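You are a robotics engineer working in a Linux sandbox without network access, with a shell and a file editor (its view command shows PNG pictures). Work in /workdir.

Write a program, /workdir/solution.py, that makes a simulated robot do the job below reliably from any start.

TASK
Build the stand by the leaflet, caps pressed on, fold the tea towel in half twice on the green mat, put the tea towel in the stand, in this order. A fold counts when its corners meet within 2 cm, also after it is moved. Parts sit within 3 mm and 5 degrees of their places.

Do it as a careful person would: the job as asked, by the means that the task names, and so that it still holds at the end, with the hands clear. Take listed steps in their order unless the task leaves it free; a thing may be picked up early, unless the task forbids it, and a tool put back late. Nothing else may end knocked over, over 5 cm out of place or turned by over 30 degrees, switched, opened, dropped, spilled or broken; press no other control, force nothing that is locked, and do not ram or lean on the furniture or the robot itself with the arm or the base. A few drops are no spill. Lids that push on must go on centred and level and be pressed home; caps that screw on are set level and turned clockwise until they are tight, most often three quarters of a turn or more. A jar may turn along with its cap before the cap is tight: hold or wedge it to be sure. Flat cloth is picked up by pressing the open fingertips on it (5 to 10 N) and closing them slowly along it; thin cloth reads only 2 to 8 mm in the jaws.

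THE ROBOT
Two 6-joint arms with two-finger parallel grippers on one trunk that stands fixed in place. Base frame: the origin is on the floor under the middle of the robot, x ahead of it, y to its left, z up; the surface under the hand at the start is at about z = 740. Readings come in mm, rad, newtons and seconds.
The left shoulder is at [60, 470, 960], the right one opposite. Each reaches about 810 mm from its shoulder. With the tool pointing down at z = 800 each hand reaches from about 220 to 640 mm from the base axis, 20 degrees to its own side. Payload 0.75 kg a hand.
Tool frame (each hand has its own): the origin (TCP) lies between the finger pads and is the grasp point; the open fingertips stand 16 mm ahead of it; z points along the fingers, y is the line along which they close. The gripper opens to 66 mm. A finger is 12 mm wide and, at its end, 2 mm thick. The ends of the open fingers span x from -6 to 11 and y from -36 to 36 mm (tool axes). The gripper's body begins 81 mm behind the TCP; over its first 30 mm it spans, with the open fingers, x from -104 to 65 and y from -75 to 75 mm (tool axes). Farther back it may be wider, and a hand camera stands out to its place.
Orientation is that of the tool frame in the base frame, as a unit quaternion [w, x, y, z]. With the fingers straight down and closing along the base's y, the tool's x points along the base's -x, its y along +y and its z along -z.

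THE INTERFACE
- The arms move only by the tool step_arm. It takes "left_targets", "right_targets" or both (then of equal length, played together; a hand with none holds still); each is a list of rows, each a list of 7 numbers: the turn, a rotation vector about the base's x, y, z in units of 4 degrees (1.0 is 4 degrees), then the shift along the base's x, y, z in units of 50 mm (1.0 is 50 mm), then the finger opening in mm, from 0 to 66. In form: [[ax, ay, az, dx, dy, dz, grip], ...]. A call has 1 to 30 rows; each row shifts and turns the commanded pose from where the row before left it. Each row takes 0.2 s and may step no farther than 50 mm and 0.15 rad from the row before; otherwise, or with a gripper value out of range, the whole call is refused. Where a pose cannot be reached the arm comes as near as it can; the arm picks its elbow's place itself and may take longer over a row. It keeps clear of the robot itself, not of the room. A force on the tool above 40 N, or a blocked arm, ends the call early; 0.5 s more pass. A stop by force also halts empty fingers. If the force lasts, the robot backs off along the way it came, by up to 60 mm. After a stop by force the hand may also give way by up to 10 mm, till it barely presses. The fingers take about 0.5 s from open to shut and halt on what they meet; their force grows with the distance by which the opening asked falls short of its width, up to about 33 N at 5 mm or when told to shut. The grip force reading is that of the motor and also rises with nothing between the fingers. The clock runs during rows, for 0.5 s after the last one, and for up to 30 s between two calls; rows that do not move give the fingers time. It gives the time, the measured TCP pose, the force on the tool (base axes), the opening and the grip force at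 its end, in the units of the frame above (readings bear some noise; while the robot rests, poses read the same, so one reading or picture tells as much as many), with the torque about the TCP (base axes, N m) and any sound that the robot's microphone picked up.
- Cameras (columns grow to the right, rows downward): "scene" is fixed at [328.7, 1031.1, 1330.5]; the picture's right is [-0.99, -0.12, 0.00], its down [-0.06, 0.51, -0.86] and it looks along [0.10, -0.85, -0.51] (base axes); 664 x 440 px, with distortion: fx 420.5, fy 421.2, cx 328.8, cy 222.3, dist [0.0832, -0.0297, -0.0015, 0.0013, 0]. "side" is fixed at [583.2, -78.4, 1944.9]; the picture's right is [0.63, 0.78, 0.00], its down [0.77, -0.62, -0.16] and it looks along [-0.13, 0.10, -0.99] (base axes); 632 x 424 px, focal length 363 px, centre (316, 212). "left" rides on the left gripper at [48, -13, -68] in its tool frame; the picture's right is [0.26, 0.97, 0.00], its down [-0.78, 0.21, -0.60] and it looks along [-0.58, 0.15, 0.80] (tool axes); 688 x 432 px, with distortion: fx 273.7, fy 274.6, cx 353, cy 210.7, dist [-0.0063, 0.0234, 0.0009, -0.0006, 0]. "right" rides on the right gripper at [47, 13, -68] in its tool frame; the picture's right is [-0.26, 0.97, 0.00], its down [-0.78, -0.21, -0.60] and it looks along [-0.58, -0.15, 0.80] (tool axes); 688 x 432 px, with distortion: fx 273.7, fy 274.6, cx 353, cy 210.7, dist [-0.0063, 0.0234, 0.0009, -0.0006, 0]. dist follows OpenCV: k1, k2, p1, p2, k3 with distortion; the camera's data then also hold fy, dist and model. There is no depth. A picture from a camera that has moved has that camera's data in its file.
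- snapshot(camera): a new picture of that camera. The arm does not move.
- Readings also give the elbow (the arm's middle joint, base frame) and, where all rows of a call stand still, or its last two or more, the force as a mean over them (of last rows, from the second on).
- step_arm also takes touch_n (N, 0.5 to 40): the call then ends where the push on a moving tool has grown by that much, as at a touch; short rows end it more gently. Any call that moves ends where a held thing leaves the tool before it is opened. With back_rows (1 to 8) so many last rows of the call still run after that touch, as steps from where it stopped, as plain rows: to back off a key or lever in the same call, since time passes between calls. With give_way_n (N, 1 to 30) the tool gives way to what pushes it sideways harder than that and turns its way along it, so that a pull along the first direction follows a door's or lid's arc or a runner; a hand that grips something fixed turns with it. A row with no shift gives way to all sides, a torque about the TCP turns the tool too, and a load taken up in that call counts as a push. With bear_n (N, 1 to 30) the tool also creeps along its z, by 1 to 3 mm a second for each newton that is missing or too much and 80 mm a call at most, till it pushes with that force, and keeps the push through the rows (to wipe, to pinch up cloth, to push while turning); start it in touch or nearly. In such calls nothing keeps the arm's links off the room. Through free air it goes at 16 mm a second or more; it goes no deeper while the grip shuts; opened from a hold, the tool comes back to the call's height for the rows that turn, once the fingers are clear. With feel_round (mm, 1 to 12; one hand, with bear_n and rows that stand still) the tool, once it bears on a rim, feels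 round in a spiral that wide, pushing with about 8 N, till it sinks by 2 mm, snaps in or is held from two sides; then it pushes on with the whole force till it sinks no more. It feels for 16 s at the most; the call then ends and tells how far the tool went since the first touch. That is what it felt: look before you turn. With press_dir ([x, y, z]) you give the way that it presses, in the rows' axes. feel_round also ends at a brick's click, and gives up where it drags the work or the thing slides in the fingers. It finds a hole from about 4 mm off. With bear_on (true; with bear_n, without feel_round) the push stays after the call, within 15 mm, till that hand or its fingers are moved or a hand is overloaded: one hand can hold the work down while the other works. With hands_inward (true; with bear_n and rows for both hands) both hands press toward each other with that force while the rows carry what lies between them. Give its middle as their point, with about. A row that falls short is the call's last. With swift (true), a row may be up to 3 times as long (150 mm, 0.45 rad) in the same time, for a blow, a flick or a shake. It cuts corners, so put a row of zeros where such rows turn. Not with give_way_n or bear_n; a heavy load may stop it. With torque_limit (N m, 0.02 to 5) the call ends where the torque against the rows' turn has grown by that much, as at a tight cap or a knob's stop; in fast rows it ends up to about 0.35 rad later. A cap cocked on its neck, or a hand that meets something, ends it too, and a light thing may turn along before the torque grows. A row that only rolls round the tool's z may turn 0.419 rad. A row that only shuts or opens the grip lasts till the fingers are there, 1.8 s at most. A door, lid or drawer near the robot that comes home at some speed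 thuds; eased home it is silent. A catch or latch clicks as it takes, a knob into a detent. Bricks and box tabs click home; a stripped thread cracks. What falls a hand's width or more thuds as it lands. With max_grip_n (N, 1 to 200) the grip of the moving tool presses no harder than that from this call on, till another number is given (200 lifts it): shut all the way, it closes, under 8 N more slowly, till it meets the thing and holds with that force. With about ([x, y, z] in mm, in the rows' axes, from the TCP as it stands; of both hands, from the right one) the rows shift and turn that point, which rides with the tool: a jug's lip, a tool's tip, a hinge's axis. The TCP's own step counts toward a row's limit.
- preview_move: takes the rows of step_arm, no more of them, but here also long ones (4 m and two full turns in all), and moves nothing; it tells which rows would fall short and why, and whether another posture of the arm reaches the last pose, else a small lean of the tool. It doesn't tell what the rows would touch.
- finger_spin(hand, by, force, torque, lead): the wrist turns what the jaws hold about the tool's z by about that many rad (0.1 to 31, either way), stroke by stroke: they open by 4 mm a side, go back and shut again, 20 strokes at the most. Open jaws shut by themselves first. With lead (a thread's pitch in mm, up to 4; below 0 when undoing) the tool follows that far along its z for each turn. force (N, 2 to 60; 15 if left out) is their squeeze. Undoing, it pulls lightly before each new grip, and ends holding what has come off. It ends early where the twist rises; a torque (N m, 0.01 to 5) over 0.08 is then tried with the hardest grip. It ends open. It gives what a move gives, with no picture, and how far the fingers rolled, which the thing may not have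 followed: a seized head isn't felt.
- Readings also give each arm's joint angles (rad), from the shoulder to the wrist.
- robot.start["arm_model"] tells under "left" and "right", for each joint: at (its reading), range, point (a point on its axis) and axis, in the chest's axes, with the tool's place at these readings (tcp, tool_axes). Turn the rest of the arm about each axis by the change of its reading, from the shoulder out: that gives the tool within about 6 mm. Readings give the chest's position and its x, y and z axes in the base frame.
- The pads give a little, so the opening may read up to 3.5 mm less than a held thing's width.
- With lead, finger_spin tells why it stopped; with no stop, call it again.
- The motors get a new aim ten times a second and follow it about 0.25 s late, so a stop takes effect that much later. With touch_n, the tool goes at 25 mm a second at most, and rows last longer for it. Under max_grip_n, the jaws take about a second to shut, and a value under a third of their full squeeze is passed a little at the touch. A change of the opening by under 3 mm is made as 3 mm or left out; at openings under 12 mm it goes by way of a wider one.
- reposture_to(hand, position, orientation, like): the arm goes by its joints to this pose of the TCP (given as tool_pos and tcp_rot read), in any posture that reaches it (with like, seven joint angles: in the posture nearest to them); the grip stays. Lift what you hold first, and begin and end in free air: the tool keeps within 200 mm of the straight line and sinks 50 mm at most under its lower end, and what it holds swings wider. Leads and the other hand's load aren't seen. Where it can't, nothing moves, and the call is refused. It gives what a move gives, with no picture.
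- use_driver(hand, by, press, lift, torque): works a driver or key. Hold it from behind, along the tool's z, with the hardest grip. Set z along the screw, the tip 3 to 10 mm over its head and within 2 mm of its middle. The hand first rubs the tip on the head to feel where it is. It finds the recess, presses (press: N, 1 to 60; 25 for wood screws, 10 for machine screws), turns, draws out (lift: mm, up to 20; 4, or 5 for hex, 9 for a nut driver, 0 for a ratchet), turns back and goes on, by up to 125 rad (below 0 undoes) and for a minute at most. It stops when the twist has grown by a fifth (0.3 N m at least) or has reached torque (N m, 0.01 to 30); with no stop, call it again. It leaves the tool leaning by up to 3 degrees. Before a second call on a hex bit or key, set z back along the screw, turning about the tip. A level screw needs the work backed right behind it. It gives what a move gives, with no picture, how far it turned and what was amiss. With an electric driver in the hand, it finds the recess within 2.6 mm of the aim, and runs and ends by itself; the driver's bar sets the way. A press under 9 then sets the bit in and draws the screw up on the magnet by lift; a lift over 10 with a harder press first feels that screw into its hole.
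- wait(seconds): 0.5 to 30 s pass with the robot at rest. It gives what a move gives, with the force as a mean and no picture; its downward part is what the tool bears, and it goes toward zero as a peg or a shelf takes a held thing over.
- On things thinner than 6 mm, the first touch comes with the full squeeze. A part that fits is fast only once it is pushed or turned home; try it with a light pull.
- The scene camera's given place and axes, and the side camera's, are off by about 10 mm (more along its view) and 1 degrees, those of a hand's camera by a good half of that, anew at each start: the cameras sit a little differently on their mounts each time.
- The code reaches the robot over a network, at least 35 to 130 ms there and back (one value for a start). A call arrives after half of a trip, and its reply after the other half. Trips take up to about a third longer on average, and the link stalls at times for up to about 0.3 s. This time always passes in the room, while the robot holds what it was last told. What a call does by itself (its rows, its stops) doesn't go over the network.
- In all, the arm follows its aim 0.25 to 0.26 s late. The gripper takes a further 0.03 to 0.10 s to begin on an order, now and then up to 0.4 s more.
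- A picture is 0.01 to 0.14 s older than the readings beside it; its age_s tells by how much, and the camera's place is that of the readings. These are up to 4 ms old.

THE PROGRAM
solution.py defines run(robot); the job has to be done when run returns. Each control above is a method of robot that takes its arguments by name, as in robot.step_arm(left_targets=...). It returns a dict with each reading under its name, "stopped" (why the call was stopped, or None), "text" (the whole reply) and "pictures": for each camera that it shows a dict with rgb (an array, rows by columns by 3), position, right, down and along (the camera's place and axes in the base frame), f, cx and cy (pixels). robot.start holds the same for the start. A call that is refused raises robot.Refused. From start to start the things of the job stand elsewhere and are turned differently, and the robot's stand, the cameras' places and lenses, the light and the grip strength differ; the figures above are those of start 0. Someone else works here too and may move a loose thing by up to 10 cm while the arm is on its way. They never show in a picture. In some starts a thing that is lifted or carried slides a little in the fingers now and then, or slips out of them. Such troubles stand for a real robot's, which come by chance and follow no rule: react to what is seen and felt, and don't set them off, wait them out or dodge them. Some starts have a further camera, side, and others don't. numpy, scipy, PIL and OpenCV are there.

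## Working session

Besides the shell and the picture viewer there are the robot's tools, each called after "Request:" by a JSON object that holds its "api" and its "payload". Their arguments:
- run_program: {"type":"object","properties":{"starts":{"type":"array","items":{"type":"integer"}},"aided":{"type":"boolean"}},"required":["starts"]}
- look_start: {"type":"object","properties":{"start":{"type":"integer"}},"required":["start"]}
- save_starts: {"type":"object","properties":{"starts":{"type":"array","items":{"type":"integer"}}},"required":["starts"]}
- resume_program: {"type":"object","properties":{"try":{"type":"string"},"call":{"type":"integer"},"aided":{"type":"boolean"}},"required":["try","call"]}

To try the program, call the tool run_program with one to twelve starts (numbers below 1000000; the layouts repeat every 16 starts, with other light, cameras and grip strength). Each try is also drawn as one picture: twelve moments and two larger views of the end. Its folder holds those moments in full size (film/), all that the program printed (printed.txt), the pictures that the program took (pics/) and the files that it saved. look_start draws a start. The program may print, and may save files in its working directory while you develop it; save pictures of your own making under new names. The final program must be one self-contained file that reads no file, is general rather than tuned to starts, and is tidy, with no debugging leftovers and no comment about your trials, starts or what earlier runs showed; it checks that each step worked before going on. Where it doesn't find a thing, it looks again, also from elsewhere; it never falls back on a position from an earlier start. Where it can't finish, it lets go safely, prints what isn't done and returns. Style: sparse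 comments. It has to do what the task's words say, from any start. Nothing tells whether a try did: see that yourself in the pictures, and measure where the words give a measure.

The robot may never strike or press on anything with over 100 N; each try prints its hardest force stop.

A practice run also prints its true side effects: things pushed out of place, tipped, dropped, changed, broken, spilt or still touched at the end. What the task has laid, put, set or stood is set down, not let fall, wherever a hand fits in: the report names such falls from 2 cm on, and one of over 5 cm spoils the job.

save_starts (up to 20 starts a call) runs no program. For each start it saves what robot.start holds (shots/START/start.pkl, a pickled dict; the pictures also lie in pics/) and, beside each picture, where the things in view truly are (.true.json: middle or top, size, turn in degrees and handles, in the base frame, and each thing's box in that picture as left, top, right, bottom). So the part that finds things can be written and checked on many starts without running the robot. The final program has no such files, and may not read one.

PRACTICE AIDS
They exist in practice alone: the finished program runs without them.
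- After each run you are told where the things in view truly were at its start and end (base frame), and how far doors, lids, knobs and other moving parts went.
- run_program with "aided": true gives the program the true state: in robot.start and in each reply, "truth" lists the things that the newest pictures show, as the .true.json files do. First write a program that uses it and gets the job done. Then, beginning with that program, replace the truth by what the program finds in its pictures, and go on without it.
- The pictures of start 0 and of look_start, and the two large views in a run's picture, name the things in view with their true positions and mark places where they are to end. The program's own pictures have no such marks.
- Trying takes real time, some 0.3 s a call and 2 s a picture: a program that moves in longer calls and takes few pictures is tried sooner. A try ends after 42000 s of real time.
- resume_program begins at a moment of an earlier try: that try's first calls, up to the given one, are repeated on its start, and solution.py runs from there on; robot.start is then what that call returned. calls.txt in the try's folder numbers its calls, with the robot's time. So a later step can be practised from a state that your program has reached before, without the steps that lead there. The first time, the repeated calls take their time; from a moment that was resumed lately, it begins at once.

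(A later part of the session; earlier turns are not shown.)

```bash
cd /workdir && cat src/h_towel.py
```

```text
# ---------------------------------------------------------------- the towel

P = dict(aside=12, ahead=18, roll=15, outside=6, taut=7, scoop2=64, hem2=57, reach=275, low=9, across2=8, roll2=0,  #dev
         lanes=((0, -100, 10), (-20, -85, 7), (20, -85, 7)), force2=10, twist=12, bite=21, rub={2: 2.0, 4: 3.5}, stop=4, switch=28, ups=(6, 9, 11), aim2=11,  #dev
         lay=((120, 238, 35, 0), (65, 208, 30, 0), (0, 183, 22, 0), (-75, 158, 12, 0), (-141, 140, 5, 0)), release=(1, 3, 0),  #dev
         stops=((-15, 110, 90, 0), (-30, 20, 90, 0.18), (-30, -68, 85, 0.5), (18, -92, 66, 0.8), (62, -86, 48, 1), (78, -72, 36, 1)))  #dev
PINCH = 48.0
STAND_BOX = [list(itertools.product(np.linspace(-146, 146, 9), (-116, 116), (-12, 0)))]
BUILT_BOX = [list(itertools.product(np.linspace(-146, 146, 9), (-116, 116), (-12, WOOD_TOP)))]
HALF_WIDTH = 68.0


def over(arm, point, heading, pitch=0.0, roll=0.0):
    """The fingertips at point, the hand leaning as far as its reach asks for."""
    point = np.asarray(point, float)
    pose = frame(point, spin(toward(heading) * roll)) @ tip_pose(np.zeros(3), heading, pitch)
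    return leaned(arm, pose, point, 0.12)


def tips(arm):
    return apply(arm.pose, TIP * UP)


class Folder(Builder):
    """Folds the towel and lays it in the stand."""

    def cloth(self, shots):
        box = BUILT_BOX if self.built else STAND_BOX
        return ClothView([shot.without(box, self.stand) for shot in shots], self.mat)

    def look_over_mat(self):
        shots = []
        for arm in self.arms:
            spots = [np.array([x, self.mat[1, 3] + arm.side * 160, CLOTH]) for x in (310, 460, 600)]
            shots += [self.look(arm, spot, 0, 340, 12, 8, 'towel') for spot in spots]
            self.rest(arm)
        return self.cloth(shots)

    def lane(self):
        """The y at which the open towel lies on the mat, clear of the stand."""
        return max(self.mat[1, 3] + np.clip(-self.mat[1, 3], -15, 15), apply(self.stand, STAND_BOX[0])[:, 1].max() + 225)

    def square_towel(self, ahead):
        """Slides the open towel until it lies square, so far ahead of the mat's middle; returns its pose."""
        for attempt in range(3):
            towel, share = self.look_over_mat().whole(TOWEL)
            home = frame([self.mat[0, 3] + ahead, self.lane(), CLOTH])
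            say('TOWEL', towel[:3, 3], float(deg(bearing(towel[:, 0]))), float(share), 'home', home[:3, 3]); peek(self, 'towel')  #dev
            if share < 0.4:
                raise Trouble('the towel does not lie open')
            spots = {arm: np.array([np.clip((home - towel)[0, 3], -60, 45), arm.side * 145, 0]) for arm in self.arms}
            if attempt == 2 or max(norm(apply(home, spot) - apply(towel, spot)) for spot in spots.values()) < 16:
                return towel
            self.slide([towel, shifted(towel, max(22 - self.gap_to_base(towel), 0) * self.stand[:3, 1]), home], spots)

    def gap_to_base(self, towel):
        return apply(inverse(self.stand) @ towel, [[x, -TOWEL[1], 0] for x in (-TOWEL[0], TOWEL[0])])[:, 1].min() - 113

    def hold_down(self, arm, pose, force):
        self.travel(arm, raised(pose, 70), raised(pose, 21), height=CLOTH + 80)
        self.move(arm, pose, speed=30)
        self.move_together({arm: [pose] * 3}, speed=0, push={arm: -force * UP})

    def clear_base(self):
        """Parks the price board. A towel that reaches onto the base may cling to it, and is held down meanwhile."""
        self.survey_stand()
        towel = self.free_towel()
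        if self.gap_to_base(towel) < 5:
            spot = apply(towel, [10, 60, 0])
            self.hold_down(self.left, over(self.left, spot, self.left.natural_heading(spot), rad(10)), 12)
        self.park_board()
        peek(self, 'parked')  #dev
        self.move(self.left, raised(self.left.pose, 15), speed=60)
        self.free_hands()

    def free_towel(self):
        """Frees the far corners; returns the towel's pose."""
        for _ in range(3):
            view = self.look_over_mat()
            towel, _ = view.whole(TOWEL)
            peek(self, 'towel')  #dev
            if not any(self.free_corner(arm, view, towel) for arm in self.arms):
                return towel
        raise Trouble('a corner of the towel is caught')

    def free_corner(self, arm, view, towel):
        """Pulls the far corner on the arm's side out from under the leaflet or the tray; returns whether it had to."""
        corner = towel @ frame([TOWEL[0], arm.side * TOWEL[1], 0])
        beyond, beside = view.covered(corner, arm.side)
        say('   covered', arm.side, beyond, beside)  #dev
        if beside < 22:
            return False
        if beyond > beside:
            self.pry(arm, corner @ frame([-30, -arm.side * 20, 0]))
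        x, way = (-60, [-40, 0, 0]) if beyond > beside else (70, [0, -arm.side * 75, 0])
        self.slide([towel, towel, towel @ frame(way)], {hand: np.array([x, hand.side * 160, 0]) for hand in self.arms}, 6)
        return True

    def pry(self, arm, spot):
        """Spreads the fingers: one draws the cloth at spot back along its x, the other keeps what is beyond from following."""
        point, out, widths = spot[:3, 3], spot[:3, 0], np.linspace(12, OPEN, 15)
        upright = tip_pose(np.zeros(3), handy(arm, point, bearing(spot[:, 1])))
        pose = leaned(arm, frame(point, spin(-rad(12) * spot[:3, 1])) @ upright, point, 0.2)
        apart, push = pose[:3, 1] * np.sign(pose[:3, 1] @ out), {arm: -6 * UP}
        poses = [shifted(pose, width / 2 * apart - max(width - 34, 0) * out) for width in widths]
        self.travel(arm, shifted(poses[0], -100 * pose[:3, 2]), raised(poses[0], 14), opening=widths[0])
        self.settle(arm, within=2)
        self.move(arm, poses[0], speed=30)
        self.move_together({arm: poses[:1] * 2}, speed=0, push=push)
        say('PRY', tips(arm) - apply(arm.goal, TIP * UP), float(deg(np.arccos(-pose[2, 2])))); self.shoot(arm, 'pry')  #dev
        self.move_together({arm: poses[1:]}, speed=0, grips={arm: OPEN}, push=push)
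        say('PRY', tips(arm) - apply(arm.goal, TIP * UP)); self.shoot(arm, 'pry')  #dev
        self.move(arm, shifted(arm.pose, -20 * pose[:3, 2]), shifted(poses[-1], -100 * pose[:3, 2]), speed=80)
        self.rest(arm)

    def pinch_corner(self, arm, towel):
        """Pinches up the far corner on the arm's side; returns the hand's pitch and how far the corner is ahead of it."""
        guess = towel @ frame([TOWEL[0], arm.side * TOWEL[1], 0])
        for distance, reach in ((210, 40), (280, 70)):
            shot = self.look(arm, apply(guess, [-25, -arm.side * 25, 0]), 0, distance, 13, 12, 'corner')
            corner, share = self.cloth([shot]).corner(guess, arm.side, (50, 50), reach)
            say('CORNER', arm.name, corner[:3, 3], float(deg(bearing(corner[:, 0]))), float(share))  #dev
            if share > 0.6:
                break
        if share < 0.4:
            raise Trouble('a corner of the towel is not where it was')
        heading, inward = bearing(corner[:, 0]), -arm.side * corner[:3, 1]
        end = apply(corner, [-P['ahead'], 0, 0]) + (P['aside'] + PINCH) * inward
        pitch, ahead = least_pitch(arm, end - 8 * corner[:3, 0], heading), (corner[:3, 3] - end) @ towel[:3, 0]
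        end -= 10 * pitch * corner[:3, 0]
        start = end - (PINCH / 2 - 1) * inward
        self.travel(arm, tip_pose(start + 70 * UP, heading, pitch), tip_pose(start + 9 * UP, heading, pitch), opening=PINCH)
        self.settle(arm, within=2)
        self.move(arm, tip_pose(start - 6 * UP, heading, pitch), speed=30)
        self.move_together({arm: [tip_pose(end - 6 * UP, heading, pitch)]}, speed=12, pressing=True, grips={arm: 0})
        self.jaws(arm, 0, 2)
        say('PINCH', arm.name, float(deg(pitch)), arm.opening, arm.force, (arm.pose - arm.goal)[:3, 3])  #dev
        self.move(arm, tip_pose(end + 14 * UP, heading, pitch), speed=60)
        if arm.opening < 1:
            raise Trouble(f'the {arm.name} hand missed the towel')
        return pitch, ahead

    def fold_lengthwise(self):
        """Lifts the towel by its far corners, lays half of it toward the robot and the other half back over it."""
        towel = self.square_towel(-42)
        holds = {arm: self.pinch_corner(arm, towel) for arm in self.arms}
        span, length = norm((self.left.goal - self.right.goal)[:2, 3]), 2 * TOWEL[0] - P['ahead']
        edge = frame([np.clip(460, *self.mat[0, 3] + [-5, 25]), self.lane() - 10, CLOTH])

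        def both(*stops):
            """Each stop: where the held edge is, from where it is to end, its height and the added pitch and roll."""
            return {arm: [over(arm, apply(edge, [x - ahead, arm.side * span / 2, height]), bearing(edge[:, 0]),
                               min(pitch + rad(lean), rad(38)), arm.side * rad(roll)) for x, height, lean, roll in stops]
                    for arm, (pitch, ahead) in holds.items()}

        lift = both((135, length, 35, 0))
        self.move_together({arm: [shifted(arm.goal, [-40, 0, 120])] + lift[arm] for arm in self.arms}, speed=120)
        for _ in range(8):
            span += 8
            self.move_together(both((135, length, 35, 0)))
            reached = (tips(self.left) - tips(self.right))[1]
            if span - reached > 4:
                break
        span = reached
        say('span', span, self.left.opening, self.right.opening); peek(self, 'hang')  #dev
        self.move_together(both(*P['lay']), speed=80)
        edge = shifted(edge, [-8, 10, 0])
        stops = (-125, 105, 10, 0), (-90, 75, 25, 0), (-40, 44, 35, 0)
        corners, seen = apply(edge, [[0, TOWEL[1], 0], [0, -TOWEL[1], 0]]), [False, False]
        for look in range(4):
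            self.move_together(both(*stops), speed=80)
            for k, arm in enumerate(self.arms):
                corner, share = self.cloth([self.shoot(arm, 'edge')]).corner(frame(corners[k], edge[:3, :3]), arm.side, (16, 30), 14 if seen[k] else 40, 6)
                seen[k] |= share > 0.45
                corners[k] = corner[:3, 3] if share > 0.45 else corners[k] + (0 if seen[k] else 6) * edge[:3, 0]
            c = peek(self, 'edge'); say('FAR edge', corners[:, :2].ravel(), seen, *([] if c is None else ['lower', (corners - c[[0, 1]])[:, :2].ravel()]))  #dev
            edge = frame(corners.mean(0), rz(bearing(corners[0] - corners[1]) - np.pi / 2))
            if look and all(seen):
                break
            stops = (-10, 28, 28, 0),
        self.strip = edge @ frame([-HALF_WIDTH, 0, 0])
        edge = edge @ frame(P['release'])
        self.move_together(both((0, 24, 5, P['roll']), (1, 8, 0, P['roll'] / 2)), speed=60)
        self.move_together(both((1, -2, 0, 0)), speed=30)
        span += 64
        self.move_together(both((1, -2, 0, 0)), speed=20, pressing=True, grips=dict.fromkeys(self.arms, PINCH))
        say('released', edge[:2, 3], float(deg(bearing(edge[:, 0]))), *[(arm.pose - arm.goal)[:3, 3] for arm in self.arms])  #dev
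        self.move_together({arm: [raised(arm.pose, 15), leaned(arm, raised(arm.goal, 130))] for arm in self.arms}, speed=80)
        peek(self, 'laid1')  #dev
        for arm in self.arms: self.look(arm, apply(edge, [-10, arm.side * 185, 0]), -0.3 * arm.side, 140, 14, 8, 'near1')  #dev
        self.free_hands()

    def slide(self, stops, spots, force=4.0):
        """Presses the fingertips on spots of the towel, {arm: spot}, and takes it, taut, through three level poses."""
        start, between, end = stops

        def poses(height, stretch, *places):
            return {arm: [over(arm, apply(place, spot + [0, arm.side * stretch, height]), 0) for place in places]
                    for arm, spot in spots.items()}

        for arm in spots:
            self.travel(arm, *poses(45, 0, start)[arm], *poses(14, 0, start)[arm], opening=0)
        self.move_together(poses(2, 0, start), speed=30)
        self.move_together(poses(2, P['taut'], start, *[blend(between, end, share) for share in np.linspace(0, 1, 5)]),
                           speed=50, push=dict.fromkeys(spots, -force * UP))
        say('   slide', *[tips(arm) - apply(end, spot) for arm, spot in spots.items()], float(norm(tips(self.left) - tips(self.right))))  #dev
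        for arm in spots:
            arm.goal = arm.pose
        self.move_together({arm: [raised(arm.pose, 15), leaned(arm, raised(arm.pose, 70))] for arm in spots}, speed=80)
        for arm in spots:
            arm.grip = OPEN
            self.rest(arm)

    def measure_end(self, arm, guess, half=HALF_WIDTH):
        """The end of the folded towel near guess, with x pointing out of it, and half its width."""
        for _ in range(2):
            spot = apply(guess, [-15, 0, 0])
            view = self.cloth([self.look(arm, spot, arm.natural_heading(spot), 280, 14, 12, 'end')])
            found = [view.corner(guess @ frame([0, side * half, 0]), side, (45, 45), 45, 18) for side in (1, -1)]
            (first, second), share = (corner[:3, 3] for corner, _ in found), min(share for _, share in found)
            say('END', arm.name, first, second, float(norm(first - second)), float(deg(bearing(first - second))) - 90, float(share)); peek(self, 'end')  #dev
            if share > 0.5 and abs(norm(first - second) / 2 - half) < 12:
                return frame((first + second) / 2, rz(bearing(first - second) - np.pi / 2)), norm(first - second) / 2
            guess = frame((first + second) / 2, guess[:3, :3])
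        raise Trouble('an end of the towel is not where it was')

    def scoop(self, arm, edge):
        """Gathers both layers at an edge, whose x points into the cloth; returns whether the jaws hold them.

        One finger pins them while the other pushes them up into a ridge; the jaws shut on that just off the mat.
        """
        opening, half_shut = P['scoop2'], P['switch']
        inward, pin = edge[:3, 0], apply(edge, [opening - P['outside'], 0, 0])
        heading = handy(arm, pin, bearing(edge[:, 1]))
        pitch, push = max(least_pitch(arm, spot, heading) for spot in (pin, edge[:3, 3])), {arm: -P['force2'] * UP}
        poses = [frame(pin, spin(np.cross(inward, UP) * rad(3.2 - 2.4 * width / opening))) @ tip_pose(-width / 2 * inward, heading, pitch)
                 for width in np.linspace(opening, half_shut, 14)]
        self.travel(arm, raised(poses[0], 50), raised(poses[0], 14), opening=opening)
        self.settle(arm, within=2)
        self.move(arm, poses[0], speed=30)
        self.move_together({arm: poses[:1] * 3}, speed=0, push=push)
        say('PRESSED', tips(arm) - apply(arm.goal, TIP * UP), 'tilt', float(deg(arm.pose[2, 1]) * np.sign(arm.pose[:3, 1] @ inward)))  #dev
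        self.move_together({arm: poses[1:]}, speed=0, grips={arm: half_shut}, push=push)
        for height in P['ups']:
            # The ridge's top can wedge at the upper end of the pads.
            self.move_together({arm: [tip_pose(pin - 9 * inward + height * UP, heading, pitch)] * 4}, speed=0, grips={arm: 18})
            self.move_together({arm: [shifted(arm.goal, step * inward) for step in np.linspace(1.5, 9, 6)]}, speed=0, grips={arm: 0})
            width = self.jaws(arm, 0, 2)
            say('SCOOP', float(height), np.r_[arm.opening, arm.force, tips(arm) - apply(arm.goal, TIP * UP)]); peek(self, 'scooped')  #dev
            if width < 6:
                break
        self.move(arm, raised(arm.goal, 10), speed=60)
        if 2.2 < arm.opening < 8:
            return True
        self.move_together({arm: [raised(pose, 8) for pose in poses[::-1]]}, speed=0, grips={arm: opening})
        return False

    def fold_across(self):
        """The right hand lays the right end on the left one, which the left hand watches."""
        arm, hem = self.right, P['hem2']
        near, half = self.measure_end(arm, self.strip @ frame([0, -TOWEL[1], 0], rz(-np.pi / 2)))
        near = near @ HALF_TURN
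        if not any(self.scoop(arm, near @ frame([deeper, -P['across2'], 0])) for deeper in (0, 5, 10)):
            raise Trouble('the right hand missed the towel')
        far = near @ frame([P['reach'], 0, 0])

        def path(*stops):
            """Each stop: where the held end is from the far one, its height and the hand's roll."""
            return [over(arm, apply(far, [x - hem, -P['aim2'], height]), bearing(far[:, 0]) - np.pi / 2, 0, rad(roll))
                    for x, height, roll in stops]

        self.move(arm, *path((-225, 60, 0), (-265, 110, 0), (-235, 120, 0), (-180, 140, 0), (-130, 120, 10)), speed=80)
        far, half = self.measure_end(self.left, far)
        with contextlib.suppress(Trouble):
            end, short = self.measure_layers(self.left, far @ frame([0, -half, 0], rz(-np.pi / 2)))
            if short > 8:
                self.jog(self.left, end, short, P['rub'][2])
                self.measure_layers(self.left, end @ frame([18, 0, 0]))  #dev
                far, half = self.measure_end(self.left, far)
        say('FAR', apply(inverse(near), far[:3, 3]), float(deg(bearing(far[:, 0]) - bearing(near[:, 0]))), arm.opening)  #dev
        watch(self, self.left, apply(far, [-25, -10, 15]), bearing(-far[:, 0]) + 0.2, 250, 45)  #dev
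        roll, low = P['roll2'], P['low']
        self.move(arm, *path((-60, 80, 0), (-25, 45, roll), (-6, 24, roll), (0, 14, roll)), speed=60)
        self.settle(arm, within=2, tries=3)
        peek(self, 'low')  #dev
        self.move(arm, *path((0, low, roll)), speed=30)
        rise = OPEN / 2 * abs(arm.goal[2, 1])
        self.move_together({arm: [raised(arm.goal, rise)]}, speed=4, grips={arm: OPEN})
        self.jaws(arm, OPEN, 2)
        peek(self, 'opened')  #dev
        self.move(arm, shifted(arm.pose, -15 * arm.pose[:3, 2]), leaned(arm, shifted(arm.goal, -70 * arm.goal[:3, 2])), speed=60)
        peek(self, 'left')  #dev
        self.folded = far @ frame([-FOLDED[1], 0, 0], rz(-np.pi / 2))

    def smooth(self):
        """The right hand holds the fold down while the left one strokes the hem flat."""
        far = self.folded @ frame([0, FOLDED[1], 0], ACROSS)
        heading = bearing(far[:, 0])
        self.watcher = None  #dev
        pin = over(self.right, apply(far, [-162, 0, 5.7]), heading - np.pi / 2, 0, rad(30))
        self.right.grip = 8
        self.hold_down(self.right, pin, 8)
        for y, start, height in P['lanes']:
            poses = [tip_pose(apply(far, [x, y, z]), heading + np.pi, rad(35))
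                     for x, z in ((-20, 60), (start, 55), (start, height + 4), (start + 15, height), (-8, height), (-8, 55))]
            self.move(self.left, *poses[:3])
            self.settle(self.left, within=2, tries=3)
            self.move(self.left, *poses[3:5], speed=40)
            say('STROKE', tips(self.left) - apply(self.left.goal, TIP * UP), tips(self.right) - apply(self.right.goal, TIP * UP))  #dev
            self.move(self.left, poses[5])
            peek(self, 'combed')  #dev
        self.move(self.left, shifted(self.left.goal, [0, 80, 60]))
        self.move(self.right, raised(self.right.pose, 15), raised(pin, 66), speed=60)
        watch(self, self.left, apply(far, [-25, -10, 15]), bearing(-far[:, 0]) + 0.2, 250, 45); peek(self, 'done'); self.watcher = None  #dev
        self.rest(self.right)

    def match_corners(self):
        self.even_out(self.left)
        watch(self, self.left, apply(self.folded, [40, 85, 5]), -np.pi / 2 + 0.2, 180, 50); peek(self, 'jogged'); self.watcher = None  #dev
        self.rest(self.left)

    def measure_layers(self, arm, corner):
        """Where the layers end, next to their open corner, and how far the top one stops short of that."""
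        shots = [self.look(arm, apply(corner, [-15, -10, 0]), bearing(corner[:, 0]), 190, 16, 4, 'open')]
        view = StandView(shots, self.mat, self.stand) if corner[2, 3] > BASE else self.cloth(shots)
        found, share = view.corner(corner, 1, (50, 30), 40)
        corner = frame(found[:3, 3], corner[:3, :3])
        end, short = view.shortfall(corner)
        say('OPEN', arm.name, corner[:2, 3], float(deg(bearing(corner[:, 0]))), float(share), end, 'short', float(short)); peek(self, 'jog')  #dev
        if share < 0.35 or short > 45:
            raise Trouble('the layers of the towel do not lie on each other')
        return corner @ frame([-18, end, 0]), short

    def even_out(self, arm):
        """Brings the folded towel's top layer up to the end of those under it."""
        corner = self.folded @ frame([*FOLDED, 0])
        for attempt in range(4):
            end, short = self.measure_layers(arm, corner)
            cramped = end[2, 3] > BASE and apply(inverse(self.stand), end[:3, 3])[0] < -99
            if short < 4 + 2 * attempt or cramped:
                break
            self.jog(arm, end, short + 5, P['rub'][4])
            corner = end @ frame([18, 0, 0])

    def drag(self, arm, poses, force, speed, **options):
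        """Slides the pressing hand along poses, and then on by as much as friction has held it back."""
        push = {arm: -force * UP}
        self.move_together({arm: poses}, speed, push=push, **options)
        for _ in range(2):
            short = at_height((poses[-1] - arm.pose)[:3, 3], 0)
            say('   drag', short)  #dev
            if 3 < norm(short) < 25:
                self.move_together({arm: [shifted(arm.goal, 0.8 * short)]}, 30, push=push, **options)

    def jog(self, arm, end, travel, thickness):
        """One finger stands beyond the end, along its y, as a stop, and the other rubs the top layer toward it."""
        stop, heading = apply(end, [0, P['stop'], -1]), bearing(end[:, 0])
        widths = np.linspace(16 + travel, 16, 9)
        for pitch in rad(np.arange(0, 36, 2.5)):
            poses = [frame(stop, spin(-end[:3, 0] * thickness / (width + 2))) @ tip_pose(-width / 2 * end[:3, 1], heading, pitch)
                     for width in widths]
            if arm.margin(poses[0]) > 0.08:
                break
        self.travel(arm, raised(poses[0], 60), raised(poses[0], 20), opening=widths[0])
        self.settle(arm, within=1.5)
        self.move(arm, poses[0], speed=30)
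        self.move_together({arm: poses[:1] * 3}, speed=0, push={arm: -8 * UP})
        self.drag(arm, poses[1:] + poses[-1:], 8, 0, grips={arm: widths[-1]})
        say('JOG', tips(arm) - apply(poses[-1], TIP * UP), float(deg(pitch)), arm.opening); self.shoot(arm, 'jog')  #dev
        arm.goal = arm.pose
        self.move_together({arm: [raised(arm.pose, 15), raised(arm.pose, 60)]}, speed=40, grips={arm: 30})

    def find_folded(self):
        """Brings the folded towel's pose up to date: x points to its open side and y to its open end."""
        shots = [self.look(self.right, self.folded[:3, 3] + [x, 0, 0], 0.3, 340, 12, 8, 'folded') for x in (-70, 70)]
        pose, share = self.cloth(shots).whole(FOLDED, bearing(self.folded[:, 0]))
        say('FOLDED', pose[:3, 3], float(deg(bearing(pose[:, 0]))), float(share), 'moved', (inverse(self.folded) @ pose)[:2, 3])  #dev
        if share < 0.4:
            raise Trouble('the folded towel was not found')
        self.folded = pose

    def steer(self, arm, spot, end):
        """Presses the open fingertips on a spot of the folded towel and takes it to another level pose."""
        start = self.folded
        turn = wrap(bearing(end[:, 0]) - bearing(start[:, 0]))
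        heading = arm.natural_heading(apply(start, spot)) - 0.2
        stops = [(apply(blend(start, end, share), spot), heading + 1.12 * share * turn) for share in np.linspace(0, 1, 5)]
        pitch = max(rad(10), *(least_pitch(arm, *stop) for stop in stops))
        poses = [tip_pose(*stop, pitch) for stop in stops]
        self.travel(arm, raised(poses[0], 70), raised(poses[0], 16), opening=OPEN)
        self.move(arm, poses[0], speed=30)
        self.move_together({arm: poses[:1] * 2}, speed=0, push={arm: -P['twist'] * UP})
        self.folded = end
        self.drag(arm, poses[1:], P['twist'], 60)
        arm.goal = arm.pose
        self.move(arm, raised(arm.pose, 15), leaned(arm, raised(arm.pose, 120)), speed=80)

    def take_closed_corner(self, arm):
        """Sweeps the corner where both folds meet together from its two sides."""
        corner = self.folded @ frame([*-FOLDED, 0]) @ HALF_TURN
        shot = self.look(arm, apply(corner, [-25, -25, 0]), bearing(corner[:, 0]) + 0.8, 230, 13, 12, 'closed')
        corner, share = self.cloth([shot]).corner(corner, 1, (90, 70), 40, 18)
        say('CLOSED', corner[:3, 3], float(deg(bearing(-corner[:, 0]))), float(share), 'moved', apply(inverse(self.folded), corner[:3, 3])[:2] + FOLDED)  #dev
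        if share < 0.35:
            raise Trouble('the closed corner of the towel is not where it was')
        corner = corner @ frame(axes=rz(np.pi / 4))
        pose, push = tip_pose(apply(corner, [-P['bite'], 0, 0]), bearing(corner[:, 0])), {arm: -8 * UP}
        self.travel(arm, raised(pose, 50), raised(pose, 18), opening=OPEN)
        self.settle(arm, within=1.5)
        self.move(arm, raised(pose, 2), speed=30)
        self.move_together({arm: [pose] * 3}, speed=0, push=push)
        self.move_together({arm: [pose] * 27}, speed=0, grips={arm: 0}, push=push)
        self.jaws(arm, 0, 2)
        say('SCOOP3', np.r_[arm.opening, arm.force, tips(arm) - apply(arm.goal, TIP * UP)]); peek(self, 'stow')  #dev
        self.move(arm, raised(pose, 15), speed=60)
        if arm.opening < 1:
            raise Trouble(f'the {arm.name} hand missed the towel')
        self.move(arm, shifted(pose, 11 * corner[:3, 0] + 80 * UP), speed=60)

    def stow(self):
        """Draws the towel by its closed corner over the left wall and round into the far right corner of the stand."""
        self.measure_stand()
        arm, ahead = self.right, bearing(self.stand[:, 0])
        way = np.pi / 2 + 0.7 * max(ahead, 0)
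        self.find_folded()
        self.steer(arm, [-20, -35, 4], frame(at_height(apply(self.stand, [-5, DOWEL_Y, 0]) + 190 * toward(way), CLOTH), rz(way - rad(55))))
        peek(self, 'steered')  #dev
        self.take_closed_corner(arm)
        first = heading_of(arm.goal)
        turn = wrap(ahead - np.pi / 4 - first)
        watch(self, self.left, apply(self.stand, [-10, 130, 20]), -1.2, 400, 45)  #dev
        self.move(arm, *[tip_pose(apply(self.stand, stop), first + share * turn, rad(5)) for *stop, share in P['stops']], speed=60)
        peek(self, 'stow')  #dev
        self.move_together({arm: [raised(arm.goal, 1)] * 8}, speed=0, grips={arm: 50})
        self.move(arm, raised(arm.goal, 110), speed=80)
        peek(self, 'stowed'); self.watcher = None; self.rest(self.left)  #dev

    def find_stowed(self):
        """Brings the pose of the towel in the stand up to date; returns its corners there, the open one first."""
        ahead = bearing(self.stand[:, 0])
        shots = [self.look(self.right, self.stand[:3, 3], ahead + turn, 330, 16, 8, 'stowed') for turn in (1.3, -0.2)]
        self.folded, share = StandView(shots, self.mat, self.stand).whole(FOLDED, ahead + np.pi / 2)
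        corners = apply(inverse(self.stand) @ self.folded, [[*FOLDED * signs, 0] for signs in itertools.product((1, -1), repeat=2)])
        say('INSIDE', (inverse(self.stand) @ self.folded)[:2, 3], float(deg(bearing(self.folded[:, 0]))), float(deg(bearing((inverse(self.stand) @ self.folded)[:, 0]))), float(share), corners[:, :2].ravel().round()); peek(self, 'tidy')  #dev
        if share < 0.3:
            raise Trouble('the towel does not lie in the stand')
        return corners[:, :2]

    def tidy(self):
        """Slides the towel clear of the walls, with room for the fingers at its open end."""
        for attempt in range(4):
            corners = self.find_stowed()
            if (np.abs(corners - [17, 0]) < np.array([110, 87]) + 6 * attempt).all():
                return
            spot = np.clip(apply(inverse(self.stand) @ self.folded, [-15, -25, 4]), [-40, -28, 0], [40, 28, 9])
            self.steer(self.right, apply(inverse(self.folded) @ self.stand, spot), self.stand @ frame([14, -2, 1], rz(rad(90))))
        raise Trouble('the towel does not lie clear of the walls')

    def match_again(self):
        """The drag has shifted the layers."""
        self.find_stowed()
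        self.even_out(self.right)
        peek(self, 'rejogged'); self.find_stowed()  #dev
        self.rest(self.right)
```

```bash
cd /workdir && cat src/a_geom.py src/c_shot.py && cat dev/devtools.py dev/e50.py dev/e51.py dev/e60.py
```

```text
"""Builds the tea towel stand, folds the towel twice and lays it in the stand.

Lengths are in mm. Poses are 4 x 4 matrices in the base frame.
"""
import contextlib
import copy
import functools
import itertools
import re

import cv2
import numpy as np
from scipy.optimize import least_squares
from scipy.spatial.transform import Rotation

import pickle, time, traceback  #dev
LOG = open('log.txt', 'w') if __name__ != 'sol' else None  #dev
KEPT = []  #dev
def say(*a):  #dev
    with np.printoptions(precision=2, suppress=True, linewidth=250):  #dev
        print(*[round(x, 2) if isinstance(x, float) else x for x in a], file=LOG, flush=True)  #dev
def packed(rgb):  #dev
    return cv2.imencode('.jpg', np.ascontiguousarray(rgb[..., ::-1]), [cv2.IMWRITE_JPEG_QUALITY, 95, cv2.IMWRITE_JPEG_SAMPLING_FACTOR, 0x111111])[1]  #dev
def keep(*a):  #dev
    if LOG:  #dev
        with open('log.pkl', 'ab') as f:  #dev
            pickle.dump(a, f)  #dev

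TABLE = 740.0
UP = np.array([0.0, 0.0, 1.0])
rad, deg, norm = np.radians, np.degrees, np.linalg.norm


class Trouble(Exception):
    """A step that did not work."""


# ---------------------------------------------------------------- geometry

def rx(a):
    c, s = np.cos(a), np.sin(a)
    return np.array([[1, 0, 0], [0, c, -s], [0, s, c]])


def ry(a):
    c, s = np.cos(a), np.sin(a)
    return np.array([[c, 0, s], [0, 1, 0], [-s, 0, c]])


def rz(a):
    c, s = np.cos(a), np.sin(a)
    return np.array([[c, -s, 0], [s, c, 0], [0, 0, 1]])


def spin(vector):
    return cv2.Rodrigues(np.asarray(vector, float))[0]


def turn_of(matrix):
    return Rotation.from_matrix(matrix[:3, :3]).as_rotvec()


def frame(position=(0, 0, 0), axes=np.eye(3)):
    pose = np.eye(4)
    pose[:3, :3], pose[:3, 3] = axes, position
    return pose


def inverse(pose):
    return frame(-pose[:3, :3].T @ pose[:3, 3], pose[:3, :3].T)


def apply(pose, points):
    return np.asarray(points, float) @ pose[:3, :3].T + pose[:3, 3]


def shifted(pose, by):
    return frame(pose[:3, 3] + by, pose[:3, :3])


def raised(pose, by):
    return shifted(pose, by * UP)


def blend(a, b, share):
    axes = spin(share * turn_of(b @ inverse(a))) @ a[:3, :3]
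    return frame(a[:3, 3] + share * (b[:3, 3] - a[:3, 3]), axes)


def unit(vector):
    return vector / max(norm(vector), 1e-9)


def wrap(angle, period=2 * np.pi):
    return (angle + period / 2) % period - period / 2


def bearing(vector):
    return np.arctan2(vector[1], vector[0])


def toward(angle):
    return np.array([np.cos(angle), np.sin(angle), 0.0])


def at_height(point, z):
    return np.array([point[0], point[1], z])


def tool_pose(position, heading, pitch=0.0, roll=0.0):
    """Fingers down; the hand camera looks along heading, and pitch leans the fingers that way."""
    return frame(position, rz(heading) @ rx(roll) @ ry(np.pi - pitch))


def heading_of(pose):
    return bearing(pose[:3, 1]) - np.pi / 2


# ---------------------------------------------------------------- pictures

UNSEEN, DARK, RED, TEAL, GREEN, WOOD, PALE = range(7)
CREAM = np.array([1.04, 1.0, 0.89])
FINGER = (np.array([[8.5, 0, 16.5], [8.5, 2.5, 16.5], [-6.5, 0, 16], [-34, 8, -46], [-30, 10, -80],
                    [20, 24, -36], [16, 11, -21], [10, 60, -70]]),
          np.array([[17, 18, -29], [17, 45, -33], [14, 75, -44], [20, 10, -62], [10, 60, -70]]))


class Shot:
    """A picture of a hand camera, with the camera's calibrated pose."""

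    def __init__(self, picture, arm):
        self.arm, self.opening = arm, arm.opening
        self.rgb = np.ascontiguousarray(picture['rgb'])
        self.lens = np.array([[picture['f'], 0, picture['cx']], [0, picture.get('fy', picture['f']), picture['cy']], [0, 0, 1]])
        self.dist = np.array(picture.get('dist', np.zeros(5)), float)
        self.read = arm.ik(camera_pose(picture) @ inverse(arm.mount))
        self.locate()
        self.smooth = cv2.GaussianBlur(self.rgb.astype(np.float32), (0, 0), 0.6)
        self.clear = self.beside_fingers()

    def locate(self):
        self.camera = self.arm.true_camera(self.read)
        self.tool = self.arm.fk(self.read + self.arm.offsets(self.read))

    def beside_fingers(self):
        mask = np.ones(self.rgb.shape[:2], np.uint8)
        for hull, side in itertools.product(FINGER, (-1, 1)):
            local = apply(inverse(self.camera) @ self.tool, (hull + [0, self.opening / 2, 0]) * [1, side, 1])
            pixels = local[:, :2] / np.maximum(local[:, 2:], 2) * np.diag(self.lens)[:2] + self.lens[:2, 2]
            cv2.fillConvexPoly(mask, cv2.convexHull(pixels.round().astype(np.int32)), 0)
        return cv2.erode(mask, np.ones((5, 5)), borderValue=0)

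    def cover(self, solids, pose):
        """The pixels that convex solids, each given by points on it, cover at pose."""
        mask = np.zeros_like(self.clear)
        for points in solids:
            points = apply(pose, points)
            ahead = points[(points - self.camera[:3, 3]) @ self.camera[:3, 2] > 10]
            if len(ahead):
                cv2.fillConvexPoly(mask, cv2.convexHull((8 * self.project(ahead)).round().astype(np.int32)), 1, shift=3)
        return mask

    def without(self, solids, pose):
        """The same picture with the pixels of those solids left out."""
        other = copy.copy(self)
        other.clear = self.clear & (1 - cv2.dilate(self.cover(solids, pose), np.ones((15, 15))))
        other.__dict__.pop('colours', None)
        return other

    def tinted(self):
        """Red, green and blue without the colour cast; red that is burnt out is guessed from the other two."""
        red, green, blue = np.moveaxis(self.smooth * self.arm.tint + 1, -1, 0)
        return np.where(self.smooth[..., 0] > 243, np.maximum(red, green * np.sqrt(green / blue)), red), green, blue

    def colours(self):
        """The colour class of each pixel."""
        red, green, blue = self.tinted()
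        bright = green > 0.5 * np.percentile(green[self.clear > 0], 95)
        warm, glare = np.log(red / blue), self.smooth[..., :2].min(2) > 235
        classes = np.select(
            [(red > 1.7 * green) & (red > 45), (red < 0.68 * green) & (blue > 0.87 * green) & (green > 30),
             (red < 0.72 * green) & (green > 30), (warm > 0.24) & (red > green) & (red > 60), bright & (red > 0.92 * green) | glare],
            [RED, TEAL, GREEN, WOOD, PALE], DARK)
        return classes.astype(np.uint8) * self.clear

    def colour_at(self, points):
        return lookup(self.colours, self.project(points), cv2.INTER_NEAREST)

    def project(self, points):
        """Pixels of points in the base frame; far outside the picture for points beside or behind it."""
        local = (np.asarray(points, float) - self.camera[:3, 3]) @ self.camera[:3, :3]
        depth = np.maximum(local[..., 2], 1e-3)
        x, y = np.clip(local[..., 0] / depth, -3, 3), np.clip(local[..., 1] / depth, -3, 3)
        k1, k2, p1, p2, k3 = self.dist
        r2 = np.minimum(x * x + y * y, 3.0)
        radial = 1 + r2 * (k1 + r2 * (k2 + r2 * k3))
        u = x * radial + 2 * p1 * x * y + p2 * (r2 + 2 * x * x)
        v = y * radial + p1 * (r2 + 2 * y * y) + 2 * p2 * x * y
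        pixels = np.stack([u * self.lens[0, 0] + self.lens[0, 2], v * self.lens[1, 1] + self.lens[1, 2]], -1)
        return np.where(local[..., 2:] > 1, pixels, -1e4)

    def rays(self, pixels):
        flat = cv2.undistortPoints(np.asarray(pixels, float).reshape(-1, 1, 2), self.lens, self.dist)[:, 0]
        return np.c_[flat, np.ones(len(flat))] @ self.camera[:3, :3].T

    def on_plane(self, pixels, z):
        rays = self.rays(pixels)
        return self.camera[:3, 3] + rays * ((z - self.camera[2, 3]) / np.minimum(rays[:, 2:], -1e-3))


def lookup(image, pixels, smooth=cv2.INTER_LINEAR):
    """Values of an image at pixels of any shape; zero outside it."""
    grid = np.asarray(pixels, np.float32)
    flat = grid if grid.ndim == 3 else grid.reshape(-1, 1, 2)
    return cv2.remap(image, flat, None, smooth).reshape(grid.shape[:-1] + image.shape[2:])


class Chart:
    """A level grid of points, for seeing pictures as from straight above."""

    def __init__(self, low, high, cell):
        self.low, self.cell = np.array(low[:2], float), cell
        self.x, self.y = np.meshgrid(np.arange(low[0], high[0], cell), np.arange(low[1], high[1], cell))

    def pixels(self, shot, z):
        return shot.project(np.stack([self.x, self.y, np.full_like(self.x, z)], -1))

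    def colours(self, shots, z):
        """Colour classes at height z, each from the picture that sees the spot best."""
        classes, best = np.zeros(self.x.shape, np.uint8), np.full(self.x.shape, np.inf)
        for shot in shots:
            x, y, height = shot.camera[:3, 3] - z * UP
            seen = lookup(shot.colours, self.pixels(shot, z), cv2.INTER_NEAREST)
            cost = np.where(seen > 0, ((self.x - x) ** 2 + (self.y - y) ** 2 + height ** 2) / height, np.inf)
            classes, best = np.where(cost < best, seen, classes), np.minimum(cost, best)
        return classes

    def place(self, cells):
        return self.low + self.cell * np.asarray(cells, float)

    def cells(self, points):
        return (np.asarray(points, float)[..., :2] - self.low) / self.cell


# ---------------------------------------------------------------- self-calibration

CLOTH = TABLE + 1.0
ERROR_SPREAD = np.array([2, 1, 1, 4, 3, 3, 5, 5, 5, 0.5, 0.5, 0.5, 0.03, 0.05, 0.3, 0.3])


def calibration_poses(arm, centre):
    """Views of centre that differ in every joint."""
    poses = []
    for heading, pitch, roll, distance, slant in (
            (0, 0, 0, 250, 18), (-55, 10, 20, 230, 25), (-100, -5, 0, 250, 10), (-20, 30, -25, 190, 10),
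            (0, -18, 10, 170, 35), (55, 10, -15, 220, 20), (100, 0, 22, 240, 20), (20, 30, 25, 290, 10),
            (0, 15, 0, 330, 40)):
        axes = tool_pose(centre, arm.natural_heading(centre) + arm.side * rad(heading), rad(pitch), arm.side * rad(roll))
        sight = axes[:3, :3] @ ry(-rad(slant)) @ UP
        pose = shifted(axes, -distance * sight - axes[:3, :3] @ arm.mount[:3, 3])
        pose[2, 3] = max(pose[2, 3], TABLE + 115)
        for _ in range(40):
            if arm.margin(pose) > 0.15:
                poses.append(pose)
                break
            pose = shifted(pose, -10 * toward(arm.natural_heading(pose[:3, 3])))
    return poses


def shared_points(shots, centre):
    """Rays of the spots on the cloth's level that two pictures share: (picture, picture, ray, ray)."""
    chart = Chart(centre[:2] - [230, 290], centre[:2] + [230, 290], 0.8)
    sift, found = cv2.SIFT_create(900, contrastThreshold=0.02), []
    for shot in shots:
        pixels = chart.pixels(shot, CLOTH)
        grey = cv2.cvtColor(shot.rgb, cv2.COLOR_RGB2GRAY)
        bright = cv2.erode((cv2.blur(grey, (5, 5)) > 0.3 * np.percentile(grey, 90)).astype(np.uint8), np.ones((9, 9)))
        mask = cv2.erode(lookup(bright, pixels, cv2.INTER_NEAREST), np.ones((9, 9)))
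        keys, marks = sift.detectAndCompute(lookup(grey, pixels, cv2.INTER_CUBIC), mask)
        spots = chart.place(np.reshape([key.pt for key in keys], (-1, 2)))
        local = apply(inverse(shot.camera), np.c_[spots, np.full(len(spots), CLOTH)])
        found.append((spots, marks, local / local[:, 2:]))
    pairs, chance = [], np.random.default_rng(0)
    for i, j in itertools.combinations(range(len(shots)), 2):
        if min(len(found[i][0]), len(found[j][0])) < 15:
            continue
        near = cv2.BFMatcher().knnMatch(found[i][1], found[j][1], k=2)
        near = np.array([(m.queryIdx, m.trainIdx) for m, n in near if m.distance < 0.75 * n.distance])
        if len(near) < 15:
            continue
        _, good = cv2.findHomography(found[i][0][near[:, 0]], found[j][0][near[:, 1]], cv2.RANSAC, 1.5)
        if good is not None and good.sum() >= 15:
            pairs += [(i, j, found[i][2][a], found[j][2][b]) for a, b in chance.permutation(near[good[:, 0] > 0])[:40]]
    return pairs


def balance(arm, shots, centre):
    """Takes the towel's cream as the measure of the camera's colour cast."""
    chart = Chart(centre[:2] - 100, centre[:2] + 100, 4.0)
    spots = np.concatenate([lookup(shot.smooth * shot.clear[..., None], chart.pixels(shot, CLOTH)).reshape(-1, 3)
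                            for shot in shots if shot.arm is arm])
    spots = spots[(spots[:, 1] > 100) & (spots.max(1) < 245) & (spots[:, 0] > 0.85 * spots[:, 1])]
    if len(spots) > 500:
        arm.tint = (CREAM / np.median(spots / spots[:, 1:2], axis=0)).astype(np.float32)


def calibrate(arms, shots, centre):
    """Fits joint offsets and camera mounts so that all pictures agree; returns the misfit in pixels."""
    pairs = shared_points(shots, centre)
    if len(pairs) < 400:
        return np.inf
    first, second, out, back = (np.array(column) for column in zip(*pairs))

    def misfit(x):
        errors = dict(zip(arms, x.reshape(len(arms), -1)))
        cameras = np.array([shot.arm.true_camera(shot.read, errors[shot.arm]) for shot in shots])
        rays = np.einsum('nij,nj->ni', cameras[first, :3, :3], out)
        spots = cameras[first, :3, 3] + rays * (CLOTH - cameras[first, 2, 3:]) / rays[:, 2:]
        seen = np.einsum('nji,nj->ni', cameras[second, :3, :3], spots - cameras[second, :3, 3])
        return (shots[0].lens[0, 0] * (seen[:, :2] / seen[:, 2:] - back[:, :2])).ravel()

    x, spread = np.zeros(16 * len(arms)), np.tile(ERROR_SPREAD, len(arms))
    for scale in (20.0, 3.0, 1.0, 0.7):
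        weight = 0.15 / np.hypot(1, misfit(x) / scale)
        x = least_squares(lambda x: np.r_[weight * misfit(x), x / spread], x, max_nfev=8).x
    for arm, errors in zip(arms, x.reshape(len(arms), -1)):
        arm.errors = errors
        arm.goal = arm.pose
        say('cal', arm.name, errors)  #dev
    for shot in shots:
        shot.locate()
    for arm in arms:
        balance(arm, shots, centre)
    say('cal pairs', len(pairs), 'misfit', float(np.median(np.abs(misfit(x)))), np.bincount(np.r_[first, second]))  #dev
    return np.median(np.abs(misfit(x)))
def watch(rig, arm, target, heading, distance, tilt):
    rig.travel(arm, view_pose(arm, target, heading, distance, 10, tilt), opening=66)
    rig.watcher = arm.name

def peek(rig, tag, cams=('scene',)):
    cams = ([rig.watcher] if getattr(rig, 'watcher', None) else []) + list(cams)
    for c in cams:
        r = rig.robot.snapshot(camera=c); rig.calls += 1
        keep('peek', tag, c, packed(r['pictures'][c]['rgb']))
    rig.truth = r.get('truth')
    for t in rig.truth or []:
        if t['name'] == 'tea towel':
            c = np.array(t['own_corners'])
            f = lambda v: str(np.round(v).astype(int).tolist()).replace(' ', '')
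            say('PEEK', rig.calls, tag, f(c), 'gaps', f(c[3] - c[0]), f(c[2] - c[1]), *(['second', f(c[0] - c[1]), f(c[3] - c[2]), 'worst', round(max(norm(a - b) for a in c for b in c))] if norm(c[0] - c[1]) < 100 else []))
            return np.array(t['own_corners'])

def run_number():
    import os
    return int(os.path.basename(os.getcwd()).split('_')[0])

def start_number():
    import os
    return int(os.path.basename(os.getcwd()).split('start')[1].split('_')[0])

def checkpoint(job, tag):
    state = {k: v for k, v in vars(job).items() if k not in ('robot', 'reply', 'left', 'right', 'arms', 'built', 'slats', 'truth')}
    state.update(built=len(job.built), left=vars(job.left), right=vars(job.right))
    pickle.dump(state, open(f'state_{job.calls}.pkl', 'wb')); say('CHECKPOINT', tag, job.calls, 't', job.clock)

def restored(cls, robot, run, call):
    class R:
        start = pickle.load(open(f'/workdir/shots/{start_number() % 16}/start.pkl', 'rb'))
    job = cls(R); job.robot = robot
    state = pickle.load(open(f'/workdir/runs/{run:03d}_start{start_number()}/state_{call}.pkl', 'rb'))
    for arm in job.arms: vars(arm).update(state.pop(arm.name))
    vars(job).update(state); job.built = LEAFLET[:job.built]
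    return job
def run(robot):
    try:
        job = Job(robot)
        job.work(job.steps())
        say('END', job.calls, job.clock)
    except Exception:
        say(traceback.format_exc())
VARIANTS = {0: {}}
def run(robot):
    try:
        P.update(VARIANTS.get(start_number() // 16 % len(VARIANTS), {}))
        job = Job(robot)
        steps = job.steps()
        job.work(steps[:1] + [('s', job.survey_stand)] + steps[2:3] + steps[14:-3])
    except Exception:
        say(traceback.format_exc())
def last_state(run, tag):
    for l in open(f'/workdir/runs/{run:03d}_start{start_number()}/log.txt'):
        if l.startswith('CHECKPOINT ' + tag): return int(l.split(' t ')[0].split()[-1])
def rub(self, arm, pin, out, widths, force=8, tilt=0.0, lift=True):
    """One finger pins at pin, the other is at the given widths along out."""
    heading, push = handy(arm, pin, bearing(out) - np.pi / 2), {arm: -force * UP}
    def at(w): return frame(pin, spin(np.cross(UP, out) * rad(tilt))) @ tip_pose(w / 2 * out, heading)
    self.travel(arm, raised(at(widths[0]), 50), raised(at(widths[0]), 25), opening=widths[0])
    self.settle(arm, within=1.5)
    self.move(arm, at(widths[0]), speed=30)
    self.move_together({arm: [at(widths[0])] * 3}, speed=0, push=push)
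    for a, b in zip(widths, widths[1:]):
        self.move_together({arm: [at(w) for w in np.linspace(a, b, int(abs(a - b) / 3) + 2)[1:]]}, speed=0, grips={arm: b}, push=push)
        self.jaws(arm, b, 2)
        say('RUB', b, arm.opening, tips(arm) - apply(arm.goal, TIP * UP)); self.shoot(arm, 'rub'); peek(self, 'rub')
    self.move(arm, raised(arm.pose, 15), raised(arm.goal, 70), speed=40)
def run(robot):
    try:
        self = restored(Job, robot, 130, last_state(130, 'smoothing'))
        for arm in self.arms: self.aim_at(arm, arm.aim)
        arm = self.left
        c = peek(self, 'before')
        def show(tag):
            watch(self, self.left, c[0] + [-45, -10, 5], -np.pi / 2 + 0.2, 190, 62); peek(self, tag); self.watcher = None
        top = at_height(c[0], CLOTH + 5)
        X, Y = np.eye(3)[:2]
        show('a')
        rub(self, arm, top + [-55, -60, 0], Y, [4, 66], 8); show('p0')
        rub(self, arm, top + [-66, -22, 0], X, [4, 66], 8); show('p1')
        rub(self, arm, top + [-55, -54, 0], Y, [50, 0, 60], 8); show('p2')
        rub(self, arm, top + [-22, -54, 0], Y, [50, 0, 60], 8); show('p3')
    except Exception:
        say(traceback.format_exc())
```

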